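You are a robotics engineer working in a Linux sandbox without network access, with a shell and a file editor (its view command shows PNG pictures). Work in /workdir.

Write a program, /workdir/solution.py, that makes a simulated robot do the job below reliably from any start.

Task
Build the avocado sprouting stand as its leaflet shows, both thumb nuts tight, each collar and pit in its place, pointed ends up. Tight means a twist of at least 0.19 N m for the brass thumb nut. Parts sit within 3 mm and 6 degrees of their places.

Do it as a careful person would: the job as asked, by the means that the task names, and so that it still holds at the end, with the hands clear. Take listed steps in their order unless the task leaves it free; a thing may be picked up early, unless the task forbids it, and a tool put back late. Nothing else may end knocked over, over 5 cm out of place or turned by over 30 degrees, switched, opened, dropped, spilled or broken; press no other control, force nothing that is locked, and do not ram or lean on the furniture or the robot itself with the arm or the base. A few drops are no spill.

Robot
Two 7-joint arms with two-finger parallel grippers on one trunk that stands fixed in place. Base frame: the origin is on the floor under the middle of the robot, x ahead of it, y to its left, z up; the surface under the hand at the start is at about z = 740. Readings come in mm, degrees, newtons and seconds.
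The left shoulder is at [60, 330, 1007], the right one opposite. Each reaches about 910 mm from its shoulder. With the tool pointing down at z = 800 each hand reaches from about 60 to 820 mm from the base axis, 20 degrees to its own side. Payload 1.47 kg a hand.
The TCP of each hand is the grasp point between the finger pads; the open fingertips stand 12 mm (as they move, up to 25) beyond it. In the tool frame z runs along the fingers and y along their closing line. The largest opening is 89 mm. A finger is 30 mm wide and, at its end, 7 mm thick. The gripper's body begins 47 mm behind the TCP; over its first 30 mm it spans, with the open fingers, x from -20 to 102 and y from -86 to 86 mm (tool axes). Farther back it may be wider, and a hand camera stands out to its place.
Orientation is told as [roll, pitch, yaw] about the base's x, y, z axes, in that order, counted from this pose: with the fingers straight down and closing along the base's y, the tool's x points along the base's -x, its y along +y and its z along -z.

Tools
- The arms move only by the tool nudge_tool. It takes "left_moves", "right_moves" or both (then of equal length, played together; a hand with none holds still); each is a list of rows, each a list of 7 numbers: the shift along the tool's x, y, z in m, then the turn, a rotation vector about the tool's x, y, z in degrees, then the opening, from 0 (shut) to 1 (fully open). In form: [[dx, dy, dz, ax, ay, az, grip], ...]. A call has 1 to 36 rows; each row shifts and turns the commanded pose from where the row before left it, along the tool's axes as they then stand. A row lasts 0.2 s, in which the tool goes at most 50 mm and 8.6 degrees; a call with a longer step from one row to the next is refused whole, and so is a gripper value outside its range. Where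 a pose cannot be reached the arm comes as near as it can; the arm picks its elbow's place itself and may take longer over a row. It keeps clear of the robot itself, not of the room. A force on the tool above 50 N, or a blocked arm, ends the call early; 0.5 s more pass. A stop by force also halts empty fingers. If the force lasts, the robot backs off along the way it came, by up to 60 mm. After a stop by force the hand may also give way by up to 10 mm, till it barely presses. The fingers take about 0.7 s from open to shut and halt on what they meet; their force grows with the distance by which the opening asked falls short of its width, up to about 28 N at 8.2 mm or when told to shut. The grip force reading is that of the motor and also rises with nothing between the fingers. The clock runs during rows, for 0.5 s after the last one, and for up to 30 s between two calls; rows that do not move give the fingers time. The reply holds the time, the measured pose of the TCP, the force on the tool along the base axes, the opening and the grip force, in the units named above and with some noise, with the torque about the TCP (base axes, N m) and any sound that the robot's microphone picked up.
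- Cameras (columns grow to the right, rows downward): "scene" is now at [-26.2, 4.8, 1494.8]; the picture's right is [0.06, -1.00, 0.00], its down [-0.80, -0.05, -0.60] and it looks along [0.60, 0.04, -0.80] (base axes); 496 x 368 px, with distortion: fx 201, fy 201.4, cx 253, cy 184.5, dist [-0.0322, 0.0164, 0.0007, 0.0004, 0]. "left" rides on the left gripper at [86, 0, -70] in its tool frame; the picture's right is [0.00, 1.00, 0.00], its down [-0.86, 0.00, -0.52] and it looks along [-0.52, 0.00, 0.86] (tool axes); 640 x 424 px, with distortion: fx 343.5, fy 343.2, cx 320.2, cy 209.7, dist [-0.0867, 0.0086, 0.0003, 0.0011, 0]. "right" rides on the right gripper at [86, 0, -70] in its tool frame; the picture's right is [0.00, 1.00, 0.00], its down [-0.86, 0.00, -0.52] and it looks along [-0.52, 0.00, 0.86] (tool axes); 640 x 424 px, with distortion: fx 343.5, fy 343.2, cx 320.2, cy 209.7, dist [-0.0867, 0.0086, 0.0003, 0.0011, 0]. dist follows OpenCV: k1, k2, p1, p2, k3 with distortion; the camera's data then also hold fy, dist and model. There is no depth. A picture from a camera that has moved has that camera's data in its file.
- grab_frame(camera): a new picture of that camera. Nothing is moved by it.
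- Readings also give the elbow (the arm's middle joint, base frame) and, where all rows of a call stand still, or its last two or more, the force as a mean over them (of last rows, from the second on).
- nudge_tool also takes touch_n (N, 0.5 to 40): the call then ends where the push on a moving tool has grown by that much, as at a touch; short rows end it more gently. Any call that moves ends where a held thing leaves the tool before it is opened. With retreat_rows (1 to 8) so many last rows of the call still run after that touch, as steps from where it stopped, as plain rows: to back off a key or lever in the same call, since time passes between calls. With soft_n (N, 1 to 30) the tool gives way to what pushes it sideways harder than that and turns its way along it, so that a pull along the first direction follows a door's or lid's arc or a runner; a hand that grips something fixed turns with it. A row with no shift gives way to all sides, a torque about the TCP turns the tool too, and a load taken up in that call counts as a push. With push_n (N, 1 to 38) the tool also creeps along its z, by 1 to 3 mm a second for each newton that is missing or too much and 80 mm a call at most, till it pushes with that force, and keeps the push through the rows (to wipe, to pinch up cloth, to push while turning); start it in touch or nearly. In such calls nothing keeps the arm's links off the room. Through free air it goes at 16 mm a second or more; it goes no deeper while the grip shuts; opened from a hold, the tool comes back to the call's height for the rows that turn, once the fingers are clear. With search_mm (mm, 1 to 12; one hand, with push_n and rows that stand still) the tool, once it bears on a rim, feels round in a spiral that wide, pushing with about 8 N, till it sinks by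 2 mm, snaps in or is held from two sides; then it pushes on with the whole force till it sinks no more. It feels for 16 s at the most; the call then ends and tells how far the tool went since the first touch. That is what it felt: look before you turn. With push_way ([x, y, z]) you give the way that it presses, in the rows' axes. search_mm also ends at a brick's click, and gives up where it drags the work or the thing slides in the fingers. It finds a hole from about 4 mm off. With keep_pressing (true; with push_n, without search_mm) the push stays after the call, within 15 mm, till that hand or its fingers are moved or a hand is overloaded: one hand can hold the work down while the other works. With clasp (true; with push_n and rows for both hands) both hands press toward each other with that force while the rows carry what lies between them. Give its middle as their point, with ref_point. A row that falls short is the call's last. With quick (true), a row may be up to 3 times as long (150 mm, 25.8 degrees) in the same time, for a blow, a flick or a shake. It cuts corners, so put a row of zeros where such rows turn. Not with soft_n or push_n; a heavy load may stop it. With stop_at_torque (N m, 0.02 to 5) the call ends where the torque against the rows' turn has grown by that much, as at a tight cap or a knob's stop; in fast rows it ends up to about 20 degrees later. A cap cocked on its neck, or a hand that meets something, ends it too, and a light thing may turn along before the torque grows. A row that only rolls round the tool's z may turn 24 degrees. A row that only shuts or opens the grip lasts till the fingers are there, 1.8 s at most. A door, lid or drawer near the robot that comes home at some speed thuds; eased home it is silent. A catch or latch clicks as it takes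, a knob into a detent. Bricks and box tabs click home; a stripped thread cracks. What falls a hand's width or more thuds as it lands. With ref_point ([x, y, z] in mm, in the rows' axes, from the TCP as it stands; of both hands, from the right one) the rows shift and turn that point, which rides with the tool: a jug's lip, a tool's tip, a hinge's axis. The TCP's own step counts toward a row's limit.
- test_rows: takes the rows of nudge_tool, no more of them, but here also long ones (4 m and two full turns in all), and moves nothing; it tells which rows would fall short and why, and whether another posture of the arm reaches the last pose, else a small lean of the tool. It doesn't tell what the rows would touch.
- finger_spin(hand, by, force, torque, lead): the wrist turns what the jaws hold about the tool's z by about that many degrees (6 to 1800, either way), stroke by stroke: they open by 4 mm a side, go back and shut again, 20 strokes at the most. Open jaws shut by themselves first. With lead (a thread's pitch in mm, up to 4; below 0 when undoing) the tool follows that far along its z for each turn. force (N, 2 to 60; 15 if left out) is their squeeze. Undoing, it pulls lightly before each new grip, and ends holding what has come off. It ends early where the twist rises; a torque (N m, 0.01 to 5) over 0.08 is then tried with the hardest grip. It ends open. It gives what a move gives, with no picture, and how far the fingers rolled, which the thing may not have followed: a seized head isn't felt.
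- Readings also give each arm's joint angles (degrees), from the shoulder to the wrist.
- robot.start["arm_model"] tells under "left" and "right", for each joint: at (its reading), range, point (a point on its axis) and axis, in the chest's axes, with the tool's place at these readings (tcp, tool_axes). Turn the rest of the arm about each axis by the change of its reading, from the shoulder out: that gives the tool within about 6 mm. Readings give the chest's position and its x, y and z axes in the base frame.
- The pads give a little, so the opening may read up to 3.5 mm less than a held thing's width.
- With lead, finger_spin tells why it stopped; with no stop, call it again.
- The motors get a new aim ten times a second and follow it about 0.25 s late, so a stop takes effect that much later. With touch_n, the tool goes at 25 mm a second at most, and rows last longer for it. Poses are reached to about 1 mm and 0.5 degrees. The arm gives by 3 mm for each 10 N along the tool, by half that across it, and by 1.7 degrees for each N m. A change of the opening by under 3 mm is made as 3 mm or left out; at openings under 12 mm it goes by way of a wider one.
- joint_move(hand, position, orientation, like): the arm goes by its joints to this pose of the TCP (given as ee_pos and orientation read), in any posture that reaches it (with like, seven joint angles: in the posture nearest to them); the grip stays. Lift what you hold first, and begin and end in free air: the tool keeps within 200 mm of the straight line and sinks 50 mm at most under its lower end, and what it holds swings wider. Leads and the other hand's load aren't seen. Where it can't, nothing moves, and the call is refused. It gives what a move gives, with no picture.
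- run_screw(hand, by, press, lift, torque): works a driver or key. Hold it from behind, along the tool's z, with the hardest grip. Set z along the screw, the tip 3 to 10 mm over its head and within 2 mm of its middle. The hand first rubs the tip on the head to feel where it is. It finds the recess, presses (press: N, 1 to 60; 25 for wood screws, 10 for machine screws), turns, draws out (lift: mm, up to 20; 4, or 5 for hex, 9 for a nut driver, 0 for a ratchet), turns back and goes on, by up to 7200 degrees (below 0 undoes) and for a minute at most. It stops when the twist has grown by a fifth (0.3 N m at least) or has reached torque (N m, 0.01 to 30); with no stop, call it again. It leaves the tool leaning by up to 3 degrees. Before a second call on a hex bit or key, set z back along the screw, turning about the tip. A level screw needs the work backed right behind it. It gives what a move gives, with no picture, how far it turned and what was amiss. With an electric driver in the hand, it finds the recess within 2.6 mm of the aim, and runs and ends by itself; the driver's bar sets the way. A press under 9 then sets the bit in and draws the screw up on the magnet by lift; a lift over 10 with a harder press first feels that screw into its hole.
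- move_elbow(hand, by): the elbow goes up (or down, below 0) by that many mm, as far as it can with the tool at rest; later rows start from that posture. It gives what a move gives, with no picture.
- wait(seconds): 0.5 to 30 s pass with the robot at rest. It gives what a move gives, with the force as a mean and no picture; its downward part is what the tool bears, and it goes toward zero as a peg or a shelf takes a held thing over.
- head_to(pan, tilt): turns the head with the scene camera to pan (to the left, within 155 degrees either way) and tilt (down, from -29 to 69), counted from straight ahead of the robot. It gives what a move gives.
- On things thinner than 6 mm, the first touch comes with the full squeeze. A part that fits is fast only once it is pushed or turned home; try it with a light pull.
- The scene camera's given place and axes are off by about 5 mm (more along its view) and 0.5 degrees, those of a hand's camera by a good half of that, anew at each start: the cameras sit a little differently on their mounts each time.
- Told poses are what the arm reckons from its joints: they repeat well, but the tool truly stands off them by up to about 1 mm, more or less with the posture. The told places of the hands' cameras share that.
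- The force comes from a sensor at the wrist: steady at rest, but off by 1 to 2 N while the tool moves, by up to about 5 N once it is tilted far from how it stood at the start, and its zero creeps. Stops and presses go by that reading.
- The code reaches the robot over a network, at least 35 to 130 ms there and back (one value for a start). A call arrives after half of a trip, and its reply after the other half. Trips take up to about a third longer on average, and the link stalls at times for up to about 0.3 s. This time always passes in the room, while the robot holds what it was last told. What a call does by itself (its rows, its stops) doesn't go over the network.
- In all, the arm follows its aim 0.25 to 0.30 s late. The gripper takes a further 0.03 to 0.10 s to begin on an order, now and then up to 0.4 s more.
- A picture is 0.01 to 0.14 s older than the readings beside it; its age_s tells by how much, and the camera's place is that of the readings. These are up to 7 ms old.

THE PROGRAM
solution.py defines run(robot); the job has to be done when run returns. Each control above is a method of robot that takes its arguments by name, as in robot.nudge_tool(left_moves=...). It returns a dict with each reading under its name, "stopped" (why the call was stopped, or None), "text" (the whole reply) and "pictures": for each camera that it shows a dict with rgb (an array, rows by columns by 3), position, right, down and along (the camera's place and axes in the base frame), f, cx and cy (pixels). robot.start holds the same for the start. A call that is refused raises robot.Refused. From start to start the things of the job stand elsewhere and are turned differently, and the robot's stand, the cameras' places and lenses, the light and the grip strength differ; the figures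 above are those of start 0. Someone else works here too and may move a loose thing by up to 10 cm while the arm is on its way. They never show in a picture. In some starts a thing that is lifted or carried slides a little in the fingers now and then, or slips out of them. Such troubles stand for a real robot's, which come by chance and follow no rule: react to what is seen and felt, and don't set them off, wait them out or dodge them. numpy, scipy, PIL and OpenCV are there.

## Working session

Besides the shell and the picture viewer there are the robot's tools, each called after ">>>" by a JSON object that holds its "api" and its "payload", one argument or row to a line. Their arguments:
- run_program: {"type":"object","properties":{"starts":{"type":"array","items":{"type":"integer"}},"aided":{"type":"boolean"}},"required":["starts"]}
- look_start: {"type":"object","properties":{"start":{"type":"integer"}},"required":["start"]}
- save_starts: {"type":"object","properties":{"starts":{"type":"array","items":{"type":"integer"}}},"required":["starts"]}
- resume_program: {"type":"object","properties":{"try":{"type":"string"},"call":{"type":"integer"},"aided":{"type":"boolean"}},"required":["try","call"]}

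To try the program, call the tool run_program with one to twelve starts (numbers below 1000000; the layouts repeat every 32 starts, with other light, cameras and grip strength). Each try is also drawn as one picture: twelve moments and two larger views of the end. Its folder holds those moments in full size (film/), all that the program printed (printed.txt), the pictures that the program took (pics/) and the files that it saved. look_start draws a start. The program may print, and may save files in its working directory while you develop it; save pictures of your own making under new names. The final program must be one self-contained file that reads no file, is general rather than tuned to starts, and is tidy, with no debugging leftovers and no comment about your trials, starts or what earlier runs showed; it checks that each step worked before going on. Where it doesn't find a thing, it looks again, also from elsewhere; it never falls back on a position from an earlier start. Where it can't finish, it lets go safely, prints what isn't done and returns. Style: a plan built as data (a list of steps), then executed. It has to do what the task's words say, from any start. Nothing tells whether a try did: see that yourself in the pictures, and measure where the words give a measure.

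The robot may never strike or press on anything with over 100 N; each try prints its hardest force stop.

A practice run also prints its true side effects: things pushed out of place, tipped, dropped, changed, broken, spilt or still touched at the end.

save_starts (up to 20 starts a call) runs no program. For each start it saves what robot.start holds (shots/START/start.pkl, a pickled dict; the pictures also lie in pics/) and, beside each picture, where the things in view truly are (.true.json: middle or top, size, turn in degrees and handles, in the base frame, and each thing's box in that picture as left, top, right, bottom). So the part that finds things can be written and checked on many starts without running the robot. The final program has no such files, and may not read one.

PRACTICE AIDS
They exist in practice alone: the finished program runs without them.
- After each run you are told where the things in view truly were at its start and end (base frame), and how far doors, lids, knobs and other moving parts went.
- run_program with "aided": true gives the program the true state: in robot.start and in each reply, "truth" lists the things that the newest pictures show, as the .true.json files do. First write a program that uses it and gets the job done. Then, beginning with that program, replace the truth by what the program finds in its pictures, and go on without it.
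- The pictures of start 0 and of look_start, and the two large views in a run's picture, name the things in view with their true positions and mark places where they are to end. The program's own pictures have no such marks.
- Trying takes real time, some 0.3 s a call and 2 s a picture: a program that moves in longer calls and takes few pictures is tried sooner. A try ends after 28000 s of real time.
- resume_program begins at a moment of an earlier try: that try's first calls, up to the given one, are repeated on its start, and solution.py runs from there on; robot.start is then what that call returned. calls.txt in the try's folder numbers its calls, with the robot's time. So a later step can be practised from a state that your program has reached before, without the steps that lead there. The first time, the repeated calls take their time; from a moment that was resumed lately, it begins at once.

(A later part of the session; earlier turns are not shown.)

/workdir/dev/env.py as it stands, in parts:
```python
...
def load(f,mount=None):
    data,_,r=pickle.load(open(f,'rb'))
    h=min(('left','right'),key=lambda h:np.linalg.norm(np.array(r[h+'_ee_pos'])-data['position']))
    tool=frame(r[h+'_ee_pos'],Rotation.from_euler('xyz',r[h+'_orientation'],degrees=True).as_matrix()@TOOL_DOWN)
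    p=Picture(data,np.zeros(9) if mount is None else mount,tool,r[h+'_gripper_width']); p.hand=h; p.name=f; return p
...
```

```bash
cd /workdir && cat dev/tail.py dev/build.sh dev/resume.py dev/env.py dev/show.py dev/lg.sh; nproc; free -g; df -h /workdir | tail -1; du -sh runs
```

```text
# ======== development only
import pickle, time, traceback
_LOG=open('log.txt','w')
def log(*a): print(*a,file=_LOG,flush=True)
np.set_printoptions(precision=1,suppress=True,linewidth=200)
NAME={id(v):k for k,v in list(globals().items()) if isinstance(v,Kind)}; NAME.update({id(v):k for d in (COLLARS,PITS) for k,v in d.items()})
_N={'call':0,'pic':0,'B':None}
def six(T): return np.r_[T[:3,3],rotation_vector(T[:3,:3])]
_call=Link.call
def call(self,control,**a):
    r=_call(self,control,**a); _N['call']+=1
    h=a.get('hand') or ('left' if 'left_moves' in a else 'right')
    o={k:(np.round(v,2).tolist() if k=='push_way' else v) for k,v in a.items() if 'moves' not in k and k not in('hand','like','position','orientation')}
    hand=[x for x in _N['B'].hands if x.name==h][0]
    log(f"  #{_N['call']} t{r['time_s']:.0f} {h[0]} {control[:6]} n{len(a.get(h+'_moves',[]))} {o or ''} p{hand.pose[:3,3]} a{tool_angles(hand.pose[:3,:3])} F{np.array(r[h+'_ft_force'])} w{r[h+'_gripper_width']}",('STOP '+str(r['stopped']).replace('the force on the tool changed by as much as was asked','touch').split('; the commanded')[0].replace('stopped in ','').replace(' (left hand)','').replace(' (right hand)','')) if r['stopped'] else '', 'q%s'%np.array(r[h+'_joint angles']).round().astype(int) if len(a.get(h+'_moves',[]))>7 else '')
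    if control=='finger_spin' and not _N.get('fs'): _N['fs']=1; log(r['text'].replace('\n',' | '), [k for k in r if not k.startswith(('left','right'))])
    extra=[l for l in r['text'].split('\n') if not l.startswith(('left_','right_','time_s','chest','head'))and l.strip()]
    if extra and ('push_n' in a or control=='finger_spin' or any('sound' in l or 'hear' in l for l in extra)): log('      ',' | '.join(extra)[:500], 'M',r[h+'_moment'])
    return r
Link.call=call
_picture=Hand.picture
def picture(self):
    p=_picture(self); _N['call']+=1; _N['pic']+=1; p.n=_N['pic']
    pickle.dump(dict(rgb=p.rgb,told=p.told,told_tool=p.told_tool,focal=p.focal,centre=p.centre,distortion=p.distortion,mount=p.mount.copy(),opening=p.opening,hand=self.name,
        held=(NAME[id(self.part.kind)],self.hold) if self.part else None,things=[(NAME[id(t.kind)],t.pose,t.goal) for t in _N['B'].scene.things]),open('p%03d.pkl'%p.n,'wb'))
    return p
Hand.picture=picture
_grab=None
def _wrap(cls,name,before=None,after=None):
    f=getattr(cls,name)
    def g(self,*a,**k):
        if before: before(self,*a,**k)
        r=f(self,*a,**k)
        if after: after(self,r,*a,**k)
        return r
    setattr(cls,name,g)
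_wrap(Builder,'__init__',before=lambda s,r:_N.update(B=s))
_KIND={NAME[id(v)]:v for v in [*[v for v in list(globals().values()) if isinstance(v,Kind)],*COLLARS.values(),*PITS.values()]}
def _dump(b,st):
    i=PLAN.index(st); log('STEP',i,st.name,'t%.1f'%b.link.reply['time_s'],'cpu %.0f'%time.process_time())
    th=[(NAME[id(t.kind)],{k:v for k,v in vars(t).items() if k not in('kind','bounded','boxes')}) for t in b.scene.things]
    pickle.dump(dict(t=b.link.reply['time_s'],things=th,table=b.scene.table,hands=[dict(mount=h.mount,seats=h.seats,aim=h.aim,asked=h.asked) for h in b.hands]),open('s%02d.pkl'%i,'wb'))
def _load(b,blob):
    import base64
    d=pickle.loads(base64.b64decode(blob)); b.scene.table=d['table']; _N['on']=True
    for n,v in d['things']:
        t=b.scene.add(_KIND[n],v['pose']); vars(t).update(v)
        if n=='BASE': b.scene.base=t
    for h,v in zip(b.hands,d['hands']): vars(h).update(v)
_wrap(Builder,'carry_out',before=_dump)
_wrap(Scene,'take_stock',before=lambda s,*a,**k:_N.update(on=False),after=lambda s,r,*a,**k:(_N.update(on=True),log('STOCK',[(NAME[id(t.kind)],*t.pose[:3,3].round().astype(int).tolist()) for t in s.things if t.goal is None],[h.mount for h in _N['B'].hands])))
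_wrap(Builder,'lower',before=lambda s,h,t,*d:log('    home',t[:3,3]))
_wrap(Builder,'screw_on',before=lambda s,h,t:log('    home',t[:3,3]))
def _lf(tag):
    def f(v,r,kind,pose,*a,**k):
        if _N.get('on') and len(v.pictures)<=3:
            c=(0,0,kind.low); log(f"    {tag} {NAME[id(kind)]} p{[p.n for p in v.pictures]} ag{r[1]:.2f} at{r[0][:3,3]} d{moved(r[0],c)-moved(pose,c)} r{rotation_vector(r[0][:3,:3]@pose[:3,:3].T)}")
    return f
_wrap(Views,'fit',after=_lf('fit')); _wrap(Views,'measure',after=_lf('meas'))
_wrap(Builder,'measure_hold',after=lambda s,r,h,p,*a:log(f"    hold p{p.n} {a} ag{r[1]:.2f}",as_six(inverse(h.pad())@r[0]@inverse(h.hold)@h.pad())))
_wrap(Planner,'next_move',after=lambda s,m,*a:log(f"  MOVE {NAME[id(m.part.kind)]} {m.part.pose[:3,3]} {m.hand.name} final={m.final} to {m.goal[:3,3]} cost {m.cost:.0f}",*[f'{tool_angles(x.tool[:3,:3]).round()} c{x.cost:.0f}' for x in (m.pick,m.place)]))
_init=Trouble.__init__
def _ti(self,*a): log('TROUBLE',*a); _init(self,*a)
Trouble.__init__=_ti
_run=run
def run(robot):
    try: _run(robot)
    except Exception:
        log(traceback.format_exc()); print(traceback.format_exc()[-90:])
#!/bin/bash
# build.sh [dev [extra python]]
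cd /workdir; python - "$@" <<'P'
import glob,sys
parts=[open(f).read().strip('\n') for f in sorted(glob.glob('src/*.py'))]
s=parts[0]+'\n\n'+'\n\n\n'.join(parts[1:])+'\n'
if len(sys.argv)>1: s+=open('dev/tail.py').read()+'\n'+'\n'.join(sys.argv[2:])+'\n'
compile(s,'solution.py','exec'); open('solution.py','w').write(s); print(len(s.splitlines()),'lines')
P
# resume.py RUN step [laststep] [extra py] -> builds solution.py, prints try/call
import sys,glob,pickle,base64,subprocess,os
run=glob.glob(f'/workdir/runs/{sys.argv[1]}*')[0]; i=int(sys.argv[2]); j=int(sys.argv[3]) if len(sys.argv)>3 else 99
raw=open(f'{run}/s{i:02d}.pkl','rb').read(); t=pickle.loads(raw)['t']
rows=[l.split() for l in open(run+'/calls.txt') if l[0].isdigit()]
n=[int(r[0]) for r in rows if abs(float(r[1])-t)<0.051 and r[3] not in('grab_frame','test_rows')]
x=f"Builder.survey=lambda b:_load(b,{base64.b64encode(raw)!r})\n_co=Builder.carry_out\nBuilder.carry_out=lambda b,st,*a:_co(b,st,*a) if {i}<=PLAN.index(st)<={j} else None\n"+"\n".join(sys.argv[4:])
subprocess.run(['/workdir/dev/build.sh','dev',x]); print('try',os.path.basename(run),'call',n)
import sys,glob,pickle,os,time,json
sys.path.insert(0,'/workdir/dev')
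for _f in sorted(glob.glob('/workdir/src/*.py')): exec(compile(open(_f).read(),_f,'exec'))
from truth import layout,named
np.set_printoptions(precision=2,suppress=True,linewidth=200)
def load(f,mount=None):
    data,_,r=pickle.load(open(f,'rb'))
    h=min(('left','right'),key=lambda h:np.linalg.norm(np.array(r[h+'_ee_pos'])-data['position']))
    tool=frame(r[h+'_ee_pos'],Rotation.from_euler('xyz',r[h+'_orientation'],degrees=True).as_matrix()@TOOL_DOWN)
    p=Picture(data,np.zeros(9) if mount is None else mount,tool,r[h+'_gripper_width']); p.hand=h; p.name=f; return p
def draw(p,pose,edges,matches=None,scale=2,im=None):
    if im is None: im=cv2.resize(p.rgb[:,:,::-1].copy(),None,fx=scale,fy=scale,interpolation=cv2.INTER_CUBIC)
    f=lambda u:(int((u[0]+.5)*scale),int((u[1]+.5)*scale))
    for e in edges:
        for u in p.pixels(moved(pose,e.points)): cv2.circle(im,f(np.clip(u,-5000,5000)),1,(0,255,0),-1)
    if matches is not None:
        for u in matches.targets: cv2.circle(im,f(u),1,(0,0,255),-1)
    return im
def tile(ims,cols,out='/workdir/pics/m.png'):
    H=max(i.shape[0] for i in ims);W=max(i.shape[1] for i in ims)
    ims=[np.pad(i,((0,H-i.shape[0]),(0,W-i.shape[1]),(0,0))) for i in ims]
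    while len(ims)%cols: ims.append(np.zeros_like(ims[0]))
    cv2.imwrite(out,np.vstack([np.hstack(ims[i:i+cols]) for i in range(0,len(ims),cols)]))
def dd(s): return f'/workdir/runs/007_start33' if s==33 else f'/workdir/runs/008_start{s}'
SURV=(33,34,35,39,41,42,48,50,55)
def survey(s,cal=False,names=('near','far','midfar','midnear')):
    C=pickle.load(open('/workdir/dev/cal.pkl','rb')); out=[]
    for h in ('left','right'):
        m=np.r_[C[(s,h)][0],0,0,0] if cal else np.zeros(9)
        out+=[load(f'{dd(s)}/{h}_{n}.pkl',m) for n in names if os.path.exists(f'{dd(s)}/{h}_{n}.pkl')]
    return out
KIND={k:v for k,v in list(globals().items()) if isinstance(v,Kind)}; KIND.update(COLLARS); KIND.update(PITS)
def lp(run,n):
    d=pickle.load(open(glob.glob(f'/workdir/runs/{run}*/p{n:03d}.pkl')[0],'rb')); T=d['told']
    p=Picture(dict(rgb=d['rgb'],right=T[:3,0],down=T[:3,1],along=T[:3,2],position=T[:3,3],f=d['focal'][0],fy=d['focal'][1],cx=d['centre'][0],cy=d['centre'][1],dist=d['distortion']),d['mount'],d['told_tool'],d['opening'])
    p.held=d['held']; p.things=d['things']; p.n=n; p.hand=d['hand']; return p
def six(T): return np.r_[T[:3,3],rotation_vector(T[:3,:3])]

def scene_of(p):
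    S=Scene()
    for n,T,g in p.things:
        t=S.add(KIND[n],T); t.goal=g; t.name=n
        if n=='BASE': S.base=t
    return S
def pics(run): return sorted(int(f[-7:-4]) for f in glob.glob(glob.glob(f'/workdir/runs/{run}*')[0]+'/p[0-9]*.pkl'))
# show.py run cols scale n1 n2 .. [-o] (-o: overlay believed poses)
exec(open('/workdir/dev/env.py').read())
a=[x for x in sys.argv[1:] if x!='-o']; ims=[]; sc=float(a[2])
for n in a[3:]:
    r=a[0]
    if ':' in n: r,n=n.split(':')
    p=lp(r,int(n)); im=cv2.resize(p.rgb[:,:,::-1].copy(),None,fx=sc,fy=sc,interpolation=cv2.INTER_CUBIC if sc>=1 else cv2.INTER_AREA)
    if '-o' in sys.argv:
        for nm,T in [(t[0],t[1]) for t in p.things]+([(p.held[0],p.tool@p.held[1])] if p.held else []):
            if ((moved(T,KIND[nm].cloud)-p.eye)@p.pose[:3,2]).min()<10: continue
            for e in KIND[nm].all_edges(p,T):
                for u in p.pixels(moved(T,e.points[::2])):
                    u=((u+.5)*sc).astype(int)
                    if 0<=u[0]<im.shape[1] and 0<=u[1]<im.shape[0]: im[u[1],u[0]]=(0,255,0)
    cv2.putText(im,str(n),(4,16),0,.6,(0,0,255),2); ims.append(im)
tile(ims,int(a[1]))
#!/bin/bash
# lg.sh run from-pattern [lines]
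grep -m1 -A${3:-60} -- "$2" /workdir/runs/$1*/log.txt | grep -v '^  File\|^    [~^a-z_]*[~^(]' | sed 's/nudge_ //; s/  */ /g; s/\[ /[/g; s/ \]/]/g; s/left joints allow[^|]*|//; s/right joints allow[^|]*|//' | cut -c1-${4:-260}
2
               total        used        free      shared  buff/cache   available
Mem:               3           0           3           0           0           3
Swap:              0           0           0
/dev/vda        252G  2.3G   79G   3% /
854M	runs
```

```bash
cd /workdir
dev/lg.sh 012_start2 "STEP 2" 75 330 | grep -v "^    fit\|hold p"; ls runs/012_start2 | grep -v '^p[0-9]\|^s[0-9]'
```

```text
STEP 2 the rail t152.2 cpu 18
 #77 t156 r n17 p[340.5 -472.1 1068.9] a[160.3 15.2 -0.5] F[-0.6 0. 0.4] w42.1 q[-76 -55 29 140 33 80 -39]
 #78 t158 l n5 p[411.5 328.4 1046.3] a[-179.8 30.8 -0.1] F[1.7 -1.2 1.7] w42.1 
 #79 t164 l joint_ n0 p[411.5 329.4 1045.7] a[180. 31. 0.1] F[1.4 -1.2 1.4] w42.1 
 #80 t167 l n15 p[439.7 -60.7 827.7] a[122.1 3. -5.7] F[0.5 0.3 0.1] w82.1 q[28 23 21 114 -20 42 3]
 fit RAIL p[29] ag0.86 at[443.1 -62.1 751.9] d[0.9 -0.6 0.9] r[-0.2 -0.3 0.2]
 #82 t168 l n1 p[441.2 -62.4 813.9] a[122.3 3.4 -5.8] F[0.8 -0.2 0.3] w82.1 
 #83 t171 l n1 {'touch_n': 6} p[440.6 -61. 773.5] a[122.3 3.5 -5.8] F[0.1 0.1 0.5] w82.1 
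 fit RAIL p[30] ag0.92 at[442.7 -61.5 751.2] d[-0.4 0.6 -0.6] r[0.1 0.3 -0.1]
 #85 t172 l n2 p[440.7 -61.2 773.9] a[122. 3.5 -5.8] F[0. 0.3 0.4] w60.1 
 fit RAIL p[31] ag0.87 at[443.3 -61.4 751.5] d[0. -0.1 0.3] r[0.3 0.1 0.2]
 #87 t173 l n2 p[440.8 -61.5 788.4] a[122. 3.5 -5.8] F[0.8 -0.2 -0.8] w60.1 
 fit RAIL p[32] ag0.88 at[443.6 -61.1 766.4] d[-0. 0. 0.3] r[0.4 0.1 0.1]
 #89 t176 l n8 p[573.6 -9.5 873.] a[89.9 -0.1 -0.2] F[0.2 -0.3 -1.3] w60.1 q[15 36 24 86 -16 61 -47]
 fit RAIL p[33] ag0.71 at[573.3 -9. 848.9] d[-0.3 0.4 -0.7] r[1. 0.1 -0.1]
 fit BASE p[33] ag1.00 at[647.3 -9. 740.] d[-1.6 -0.1 -0.] r[0. 0. 0.]
 #91 t178 l n4 p[648.1 -8.5 871.9] a[89.6 0. 0.2] F[0.2 0.7 -1.5] w60.1 
 home [647.3 -9. 842.7]
 #92 t178 l n1 p[646.8 -9.2 865.3] a[90.1 -0. 0.2] F[0.6 0.4 -1.2] w60.1 
 #93 t180 l n1 {'touch_n': 4} p[647.2 -9.7 852.7] a[90.1 -0.4 0.1] F[-0.2 0.4 0.2] w60.1 STOP row 1: touch 
 #94 t194 l n2 {'push_n': 8, 'search_mm': 2.5, 'push_way': [-0.0, 0.0, 1.0]} p[647.5 -7.2 842.5] a[89.8 1.2 -0.6] F[0.4 -0.2 0.6] w60.1 STOP row 2: it sank and bears again, or is held from two sides 
  the left tool went since the first touch: [0.0, 2.6, -10.0] | stopped in row 2 (left hand): it sank and bears again, or is held from two sides; the commanded pose is now the measured one M [0.14, 0.09, 0.03]
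 #95 t195 l n1 {'touch_n': 4} p[647.7 -7.3 842.5] a[89.9 1.2 -0.7] F[-0.1 0.3 0.3] w60.1 STOP row 1: touch 
 #96 t196 l n2 p[647.7 -7.3 842.4] a[89.9 1.2 -0.7] F[0. 0.3 -0.3] w82.4 
 #97 t197 l n3 p[647.6 -7.2 897.1] a[89.9 1.3 -0.7] F[0.7 0.2 -0.2] w82.4 
 fit STAND p[34] ag0.65 at[647.6 -7.9 740.] d[0.3 1.1 0.] r[-0. 0. 0.1]
STEP 3 the thumb nut at the NEW end t197.2 cpu 19
 #99 t201 l n14 p[339.1 281.8 821.7] a[173.1 -0.2 0.2] F[0. 0.2 -0.4] w46.4 q[-2 -22 13 165 9 37 -4]
 fit NUT p[35] ag0.80 at[338.3 281.9 739.7] d[-0.8 0.1 -0.] r[0. 0. -0.6]
 #101 t202 l n1 p[339.3 282.2 807.4] a[172.1 -0. 0.2] F[0.1 0. -0.4] w46.4 
 #102 t204 l n1 {'touch_n': 6} p[338.3 281.7 767.8] a[172.2 -0. 0.2] F[0.1 0.2 -0.5] w46.4 
 fit NUT p[36] ag0.83 at[338.4 282.2 739.8] d[0. 0.3 0.1] r[-0. -0. 0.]
 #104 t206 l n2 p[338.2 281.7 767.7] a[172.1 -0. 0.2] F[-0.2 0.4 -0.4] w24.1 
 fit NUT p[37] ag0.80 at[338.7 281.7 740.2] d[0.3 0. 0.3] r[-0.1 -0.7 0.]
 #106 t206 l n1 p[338.4 281.6 778.5] a[172.1 0.1 0.2] F[0. 0.2 -0.6] w24.1 
 fit NUT p[38] ag0.80 at[338.4 281.6 750.3] d[-0.3 0. -0.2] r[0. 0.1 -0.]
 #108 t210 l n12 p[647.9 122.3 870.5] a[150.1 -0.2 -0.2] F[-0.1 0.4 -0.5] w24.1 q[7 36 17 84 -11 62 -4]
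 fit NUT p[39] ag0.76 at[648. 122.4 843.2] d[0.3 -0.1 0.5] r[-0.1 -0.2 -0.]
 fit STAND p[39] ag0.42 at[646. -8.2 740.] d[-1.7 -0.3 0.] r[0. -0. -0.6]
 #110 t212 l n4 p[647.5 122.4 871.] a[149.7 0.1 0.2] F[0. 0.1 -1.3] w24.1 
 home [647.2 121.9 856.9]
 #111 t212 l n1 p[647.5 122.4 872.2] a[149.7 0.1 0.2] F[0. 0.4 -1.1] w24.1 
 #112 t214 l n1 {'touch_n': 4} p[647.7 121.3 862.9] a[149.2 0. -0.2] F[0.5 0.3 -0.3] w24.1 STOP row 1: touch 
 #113 t277 l finger n0 {'by': 1800, 'force': 25, 'torque': 0.25, 'lead': 1.0} p[648.5 121.4 861.] a[-21.7 -0.3 0.5] F[-0.4 0.5 -0.3] w36.7 
time_s: 276.6 | left_ee_pos: [648.8, 121.6, 861.3] | left_orientation: [0.5, -0.3, -21.7] | left_ft_force: [-0.4, 0.5, -0.3] | left_mean force: [-0.37, 0.43, -0.41] | left_moment: [-0.08, -0.06, 0.0] | left_gripper_width: 36.7 | left_grasp_force: 0.0 | left_joint angles: [-8.6, 42.1, 39.0, 83.9, -28.6, 63.8, -165.9] | left_elbow
 fingers rolled: 1070.0 | strokes: 7 M [-0.08, -0.06, 0.0]
 #114 t337 l finger n0 {'by': 1800, 'force': 25, 'torque': 0.25, 'lead': 1.0} p[647.6 120.5 859.8] a[-11.7 -0.6 -0.5] F[-0.1 0.2 -0.4] w36.0 
 fingers rolled: 890.0 | strokes: 6 M [-0.04, -0.03, 0.0]
 #115 t370 l finger n0 {'by': 1800, 'force': 25, 'torque': 0.25, 'lead': 1.0} p[649. 122. 859.6] a[177.8 0.8 0.4] F[-0.1 0.5 -0.3] w36.0 STOP the twist at the wrist rose to the torque asked for 
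 fingers rolled: 208.0 | strokes: 4 | stopped: the twist at the wrist rose to the torque asked for M [-0.08, -0.03, 0.01]
 #116 t372 l n5 p[648.7 122.3 915.] a[177.8 0.8 0.4] F[0.1 0.4 -0.2] w50.0 
 #117 t374 l n4 p[648.9 121.8 914.6] a[155.4 0.8 0.4] F[0.1 0.3 -0.1] w50.0 
 fit STAND p[40] ag0.72 at[647.8 -8.3 740.] d[1.9 -0.1 -0.] r[-0. 0. 0.9]
STEP 4 the thumb nut at the IN LEAF end t373.5 cpu 20
 #119 t377 l n13 p[591.2 220.8 822.7] a[77.7 -0.3 -0.] F[0. 0.1 -0.2] w46.1 q[-2 25 15 110 -9 46 -84]
 fit NUT p[41] ag0.91 at[590.2 220.5 739.6] d[-0.7 -0.5 0.] r[0. 0. 1.3]
 #121 t378 l n1 p[589.5 219.9 808.4] a[78.8 0. -0.1] F[-0.2 0.3 0.] w46.1 
 #122 t380 l n1 {'touch_n': 6} p[590.3 221. 767.8] a[78.8 0. -0.1] F[0.2 0.7 -0.3] w46.1 
 fit NUT p[42] ag0.94 at[590.9 221.1 739.8] d[0.7 0.6 0.1] r[-0. 0. 0.4]
 #124 t382 l n2 p[590.4 221. 767.8] a[78.8 0. -0.1] F[0.2 0.5 -0.2] w23.8 
 fit NUT p[43] ag0.80 at[590.2 221.2 739.9] d[-0. 0.1 0.2] r[0.1 -0. 0.]
 #126 t383 l n1 p[589.6 221. 777.3] a[78.8 0. 0.] F[-0.3 0.5 -1.] w23.8 
 fit NUT p[44] ag0.80 at[589.7 221.3 749.5] d[-0. 0.1 0.2] r[0. 0. 0.]
 #128 t386 l n13 p[360.8 -0.5 783.4] a[137.4 -0.1 0.1] F[0.2 0.5 -0.9] w23.8 q[29 15 18 133 -8 33 11]
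 #129 t388 l n1 {'touch_n': 3} p[361. -1.3 767.4] a[137.4 -0.1 0.1] F[-0.2 0.4 0.1] w23.8 STOP row 1: touch 
 #130 t389 l n2 p[360.8 -0.1 767.6] a[137.4 -0.1 0.1] F[-0.1 0. -0.3] w45.7 
 #131 t390 l n3 p[360. -0.2 822.3] a[137.4 -0.1 0.1] F[0.2 0.6 -0.5] w45.7 
 #132 t395 l n18 p[337.3 469.9 1069.8] a[-159.6 15. 0.3] F[0. 0. 0.3] w45.7 q[-6 -48 -15 142 -13 70 6]
 #133 t399 r n18 p[360.9 0.5 823.1] a[-132.6 -0. -0.3] F[-0.3 -0.6 0.2] w46.1 q[-55 -65 90 127 70 76 -46]
 fit NUT p[45] ag0.83 at[360.3 -1.1 739.5] d[-0.2 -1.1 -0.] r[-0. -0. 0.1]
 #135 t400 r n1 p[360.5 -1.4 808.5] a[-132.6 0.1 -0.3] F[-0.1 -0.4 0.1] w46.1 
 #136 t402 r n1 {'touch_n': 6} p[360.1 -0.7 768.1] a[-132.1 -0.3 0.] F[-0.3 -0.6 0.] w46.1 
 fit NUT p[46] ag0.79 at[360.8 -2. 739.8] d[0.4 -0.9 0.3] r[-0. 0. -0.2]
 #138 t404 r n2 p[360.1 -0.8 768.1] a[-132.1 -0.3 0.] F[-0.2 -0.7 0.] w23.8 
 fit NUT p[47] ag0.80 at[360.4 -0.5 740.9] d[0.6 0.7 0.7] r[-0.2 0.2 -0.]
 #140 t405 r n1 p[360.3 -1.2 777.5] a[-132.1 -0.3 0.1] F[-0.3 -0.1 -0.5] w23.8 
calls.txt
film
film.png
log.txt
pics
printed.txt
solution.py
```

```bash
cd /workdir && grep -A6 "home" runs/012_start2/log.txt | grep "home\|touch_n\|push_n" | sed 's/nudge_ //; s/  */ /g; s/\[ /[/g' | cut -c1-200 | tail -48
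```

```text
 home [647.6 120.6 821.1]
 #53 t105 l n1 {'touch_n': 4} p[647.8 120. 833.3] a[-179.5 0. -0.3] F[0.1 0.9 -0.7] w20.2 STOP row 1: touch 
 #54 t123 l n2 {'push_n': 8, 'search_mm': 2.5, 'push_way': [-0.0, -0.0, 1.0]} p[650.7 121.5 819.2] a[179.4 -0.3 -0. ] F[-3.9 2.1 7. ] w20.2 
 #55 t124 l n1 {'touch_n': 4} p[650.7 121. 819.2] a[179.7 -0.1 -0.1] F[0.2 0.9 -0.7] w20.2 STOP row 1: touch 
 home [645.6 -138.3 822.5]
 #73 t150 r n1 {'touch_n': 4} p[646. -138.1 822.2] a[179.8 9.9 0.2] F[-0.7 -0.1 0.5] w20.2 STOP row 1: touch 
 home [647.3 -9. 842.7]
 #93 t180 l n1 {'touch_n': 4} p[647.2 -9.7 852.7] a[90.1 -0.4 0.1] F[-0.2 0.4 0.2] w60.1 STOP row 1: touch 
 #94 t194 l n2 {'push_n': 8, 'search_mm': 2.5, 'push_way': [-0.0, 0.0, 1.0]} p[647.5 -7.2 842.5] a[89.8 1.2 -0.6] F[0.4 -0.2 0.6] w60.1 STOP row 2: it sank and bears again, or is held from two sides 
 #95 t195 l n1 {'touch_n': 4} p[647.7 -7.3 842.5] a[89.9 1.2 -0.7] F[-0.1 0.3 0.3] w60.1 STOP row 1: touch 
 home [647.2 121.9 856.9]
 #112 t214 l n1 {'touch_n': 4} p[647.7 121.3 862.9] a[149.2 0. -0.2] F[0.5 0.3 -0.3] w24.1 STOP row 1: touch 
 home [649. -137.5 857.3]
 #146 t412 r n1 {'touch_n': 4} p[648.7 -137.8 863.1] a[-164.7 0.3 -0.1] F[-0.1 -0.7 0.5] w23.8 STOP row 1: touch 
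 home [648. 69.3 857.4]
 #167 t594 l n2 {'touch_n': 4} p[648.5 69.2 926.9] a[119.8 0.2 0.1] F[0.3 0.8 -1. ] w46.1 STOP row 1: touch 
 #168 t616 l n2 {'push_n': 8, 'search_mm': 2.5, 'push_way': [-0.0, -0.0, 1.0]} p[646.4 69.4 855.1] a[120.1 0.7 -0.6] F[5.3 2.9 4.4] w46.1 
 #169 t617 l n1 {'touch_n': 4} p[646.2 69.5 855. ] a[120.1 0.6 -0.5] F[1.3 1.5 0.4] w46.1 STOP row 1: touch 
 home [645.4 -5.9 858.7]
 #196 t648 l n2 {'touch_n': 4} p[645.7 -6.4 857.4] a[135.2 10.3 -0. ] F[1.2 -0.4 0.2] w46.1 STOP row 2: touch 
 home [648.6 70.5 877.5]
 #438 t1003 r n1 {'touch_n': 4} p[649.2 71.4 882.6] a[-150.3 10. 0. ] F[0.4 -0.7 0.7] w55.4 STOP row 1: touch 
 #439 t1006 r n2 {'push_n': 8, 'search_mm': 2.5, 'push_way': [-0.17, -0.0, 0.98]} p[648.2 70.6 874.8] a[-150.2 10. 0.2] F[0.5 -0.6 0.6] w55.1 STOP row 2: it sank and bears again, or is held from two s
 #440 t1006 r n1 {'touch_n': 4} p[648.4 70.7 874.9] a[-150.2 10.1 0.3] F[0.5 -0.6 0.6] w55.1 STOP row 1: touch 
 home [647.5 -7.1 876.5]
 #457 t1026 r n1 {'touch_n': 4} p[647.7 -7.4 873.9] a[-135.4 -0.4 -0.1] F[0.2 -0.5 0.5] w55.1 STOP row 1: touch 
 home [646. -87.2 877.2]
 #474 t1051 r n1 {'touch_n': 4} p[645.9 -87.1 868.2] a[-135.3 10.1 0.2] F[0.5 -0.5 -0.7] w55.4 
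 home [645.1 68.6 896.2]
 #491 t1071 r n2 {'touch_n': 4} p[645.1 68.4 892.4] a[-150.5 10. -0. ] F[0.3 -0.4 0.4] w34.9 STOP row 2: touch 
 home [645.4 -9.5 897.2]
 #508 t1094 r n2 {'touch_n': 4} p[645. -9.4 897.2] a[-150.1 10. -0. ] F[0.1 0.1 -0.2] w33.1 STOP row 2: touch 
 home [635. -90.5 892.5]
 #525 t1117 r n2 {'touch_n': 4} p[634.4 -90.4 884.4] a[-164.7 70. 0.5] F[1.3 -0.7 -0.7] w34.9 
 home [666.7 -50.3 946.5]
 #542 t1143 r n3 {'touch_n': 4} p[667.7 -49.8 948.4] a[-120. 10.1 0. ] F[0.5 -0.1 0. ] w6.1 STOP row 3: touch 
```

```bash
cd /workdir && cat dev/t_plan.py dev/truth.py; python - <<'E'
import json,glob
d=json.load(open(glob.glob('/workdir/shots/10/pics/*scene.true.json')[0]))
print(json.dumps(d)[:1500])
E
```

```text
exec(open('/workdir/dev/env.py').read())
NAME={id(v):k for k,v in list(globals().items()) if isinstance(v,Kind)}; NAME.update({id(v):k for d in (COLLARS,PITS) for k,v in d.items()})
class L0:
    reply={f'{h}_{k}':v for h,sg in(('left',1),('right',-1)) for k,v in (('ee_pos',[412,330*sg,1046]),('orientation',[0,31,180]),('gripper_width',88.8))}
GOALS=[(POST,(-POST_X,0,6)),(POST,(POST_X,0,6)),(RAIL,(0,0,RAIL_Z)),(NUT,(-POST_X,0,RAIL_TOP)),(NUT,(POST_X,0,RAIL_TOP))]+[(VASE,(x,0,VASE_Z)) for x in(-78,0,78)]+[(k,(x,0,COLLAR_Z)) for k,x in zip(COLLARS.values(),(-78,0,78))]+[(k,(x,0,PIT_Z)) for k,x in zip(PITS.values(),(-78,0,78))]+[(STAKE,(*STAKE_SPOT,STAKE_Z))]
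for s in map(int,sys.argv[1:]):
    P=survey(s,True); V=Views(P); S=Scene(); S.table=V.table_top(); V.keep_within(S.table,-15)
    S.add(LEAFLET,V.find(LEAFLET,yaws=np.arange(-110,-69,2),spread=(30,30,.3,.01,.01,10),reaches=(24,12,6,3),least=.05)[0])
    S.base=S.add(BASE,V.find_base()[0]); S.take_stock(P)
    print(s,[NAME[id(t.kind)] for t in S.things])
    H=[Hand(L0,'left',1),Hand(L0,'right',-1)]; PL=Planner(S,H)
    for k,g in GOALS:
        t0=time.time(); goal=S.base.pose@frame(g)
        plans=[(PL.transfer(p,goal,upright_tool=k is NUT),p) for p in S.loose(k)]
        ok=sorted([x for x in plans if x[0]],key=lambda x:x[0].cost)
        if not plans: print('  ',NAME[id(k)],'missing'); S.add(k,goal).goal=g; continue
        pl,p=ok[0] if ok else plans[0]
        if pl:
            f=lambda st:'%s tw%.0f sp%.0f op%.0f c%.0f'%(tool_angles(st.tool[:3,:3]).round(),pl.hand.twist(st.tool),pl.hand.spare_reach(st.tool),st.opening,st.cost)
            t1=time.time(); h=pl.hand; h.aim=shifted(pl.pick.tool,PL.rise(p,p.pose)*UP); h.part=p; h.hold=inverse(pl.grip); h.asked=k.width; L0.reply[h.name+'_gripper_width']=k.width
            try: r=PL.route(h,shifted(pl.place.tool,PL.rise(p,goal)*UP)); r='n%d top%.0f'%(len(r),max(q[2,3] for q in r))
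            except Trouble as e: r=e
            h.part=None
            print('  ',NAME[id(k)],h.name,f(pl.pick),'->',f(pl.place),r,'%.1f+%.1fs'%(t1-t0,time.time()-t1))
        else:
            try: sp,pl=PL.relay(p,goal,upright_tool=k is NUT); r=(sp[:3,3].round(),sp[:3,2].round(1),pl.hand.name,tool_angles(pl.pick.tool[:3,:3]).round(),tool_angles(pl.place.tool[:3,:3]).round(),round(pl.cost))
            except Trouble as e: r=e
            print('  ',NAME[id(k)],'RELAY',p.pose[:3,3].round(),r,'%.1fs'%(time.time()-t0))
        p.pose=goal; p.goal=g
import json,numpy as np
def layout(s):
    th={}
    for c in ['scene','left','right']:
        for t in json.load(open(f'/workdir/shots/{s%32}/pics/000_{c}.true.json'))['things']:
            th[(t['name'],tuple(t['centre']))]=t
    return list(th.values())
def named(L,key): return [t for t in L if key in t['name']]
{"time_s": 0.0, "things": [{"name": "sprouting stand base", "centre": [646.0, 40.0, 751.0], "size": [294.0, 84.0, 22.0], "yaw": -90.0, "tilt": 0, "foot_top_z": [740.0, 762.0], "box": [227, 144, 305, 170]}, {"name": "stand post", "centre": [455.0, 294.0, 791.0], "size": [20.0, 20.0, 92.0], "yaw": -95.0, "tilt": 0, "foot_top_z": [745.0, 837.0], "box": [183, 174, 193, 190]}, {"name": "stand post", "centre": [450.0, 238.0, 791.0], "size": [20.0, 20.0, 92.0], "yaw": -95.0, "tilt": 0, "foot_top_z": [745.0, 837.0], "box": [199, 177, 209, 194]}, {"name": "vase rail", "centre": [431.0, -124.0, 762.0], "size": [290.0, 60.0, 9.0], "yaw": -179.0, "tilt": 5, "foot_top_z": [744.0, 779.0], "box": [301, 173, 322, 248]}, {"name": "glass vase", "centre": [738.0, 81.0, 790.0], "size": [46.0, 46.0, 100.0], "yaw": -119.0, "tilt": 0, "foot_top_z": [740.0, 840.0], "box": [254, 125, 265, 143]}, {"name": "white pit collar", "centre": [530.0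, -267.0, 749.0], "size": [56.0, 56.0, 18.0], "yaw": 147.0, "tilt": 0, "foot_top_z": [740.0, 758.0], "box": [341, 181, 359, 195]}, {"name": "bare avocado pit", "centre": [732.0, -213.0, 809.0], "size": [35.0, 35.0, 43.0], "yaw": -88.0, "tilt": 0, "foot_top_z": [787.0, 830.0], "box": [331, 131, 340, 141]}, {"name": "glass vase", "centre": [440.0, 72.0, 790.0], "size": [46.0, 46.0, 100.0], "yaw": -29.0, "tilt": 0, "foot_top_z": [740.0, 840.0], "box": [245, 179, 260, 207]}, {"name": "teal pit collar", "centre": [867.0, -312.0, 749.0], "size": [56.0, 56.0, 18.0], "yaw"
```

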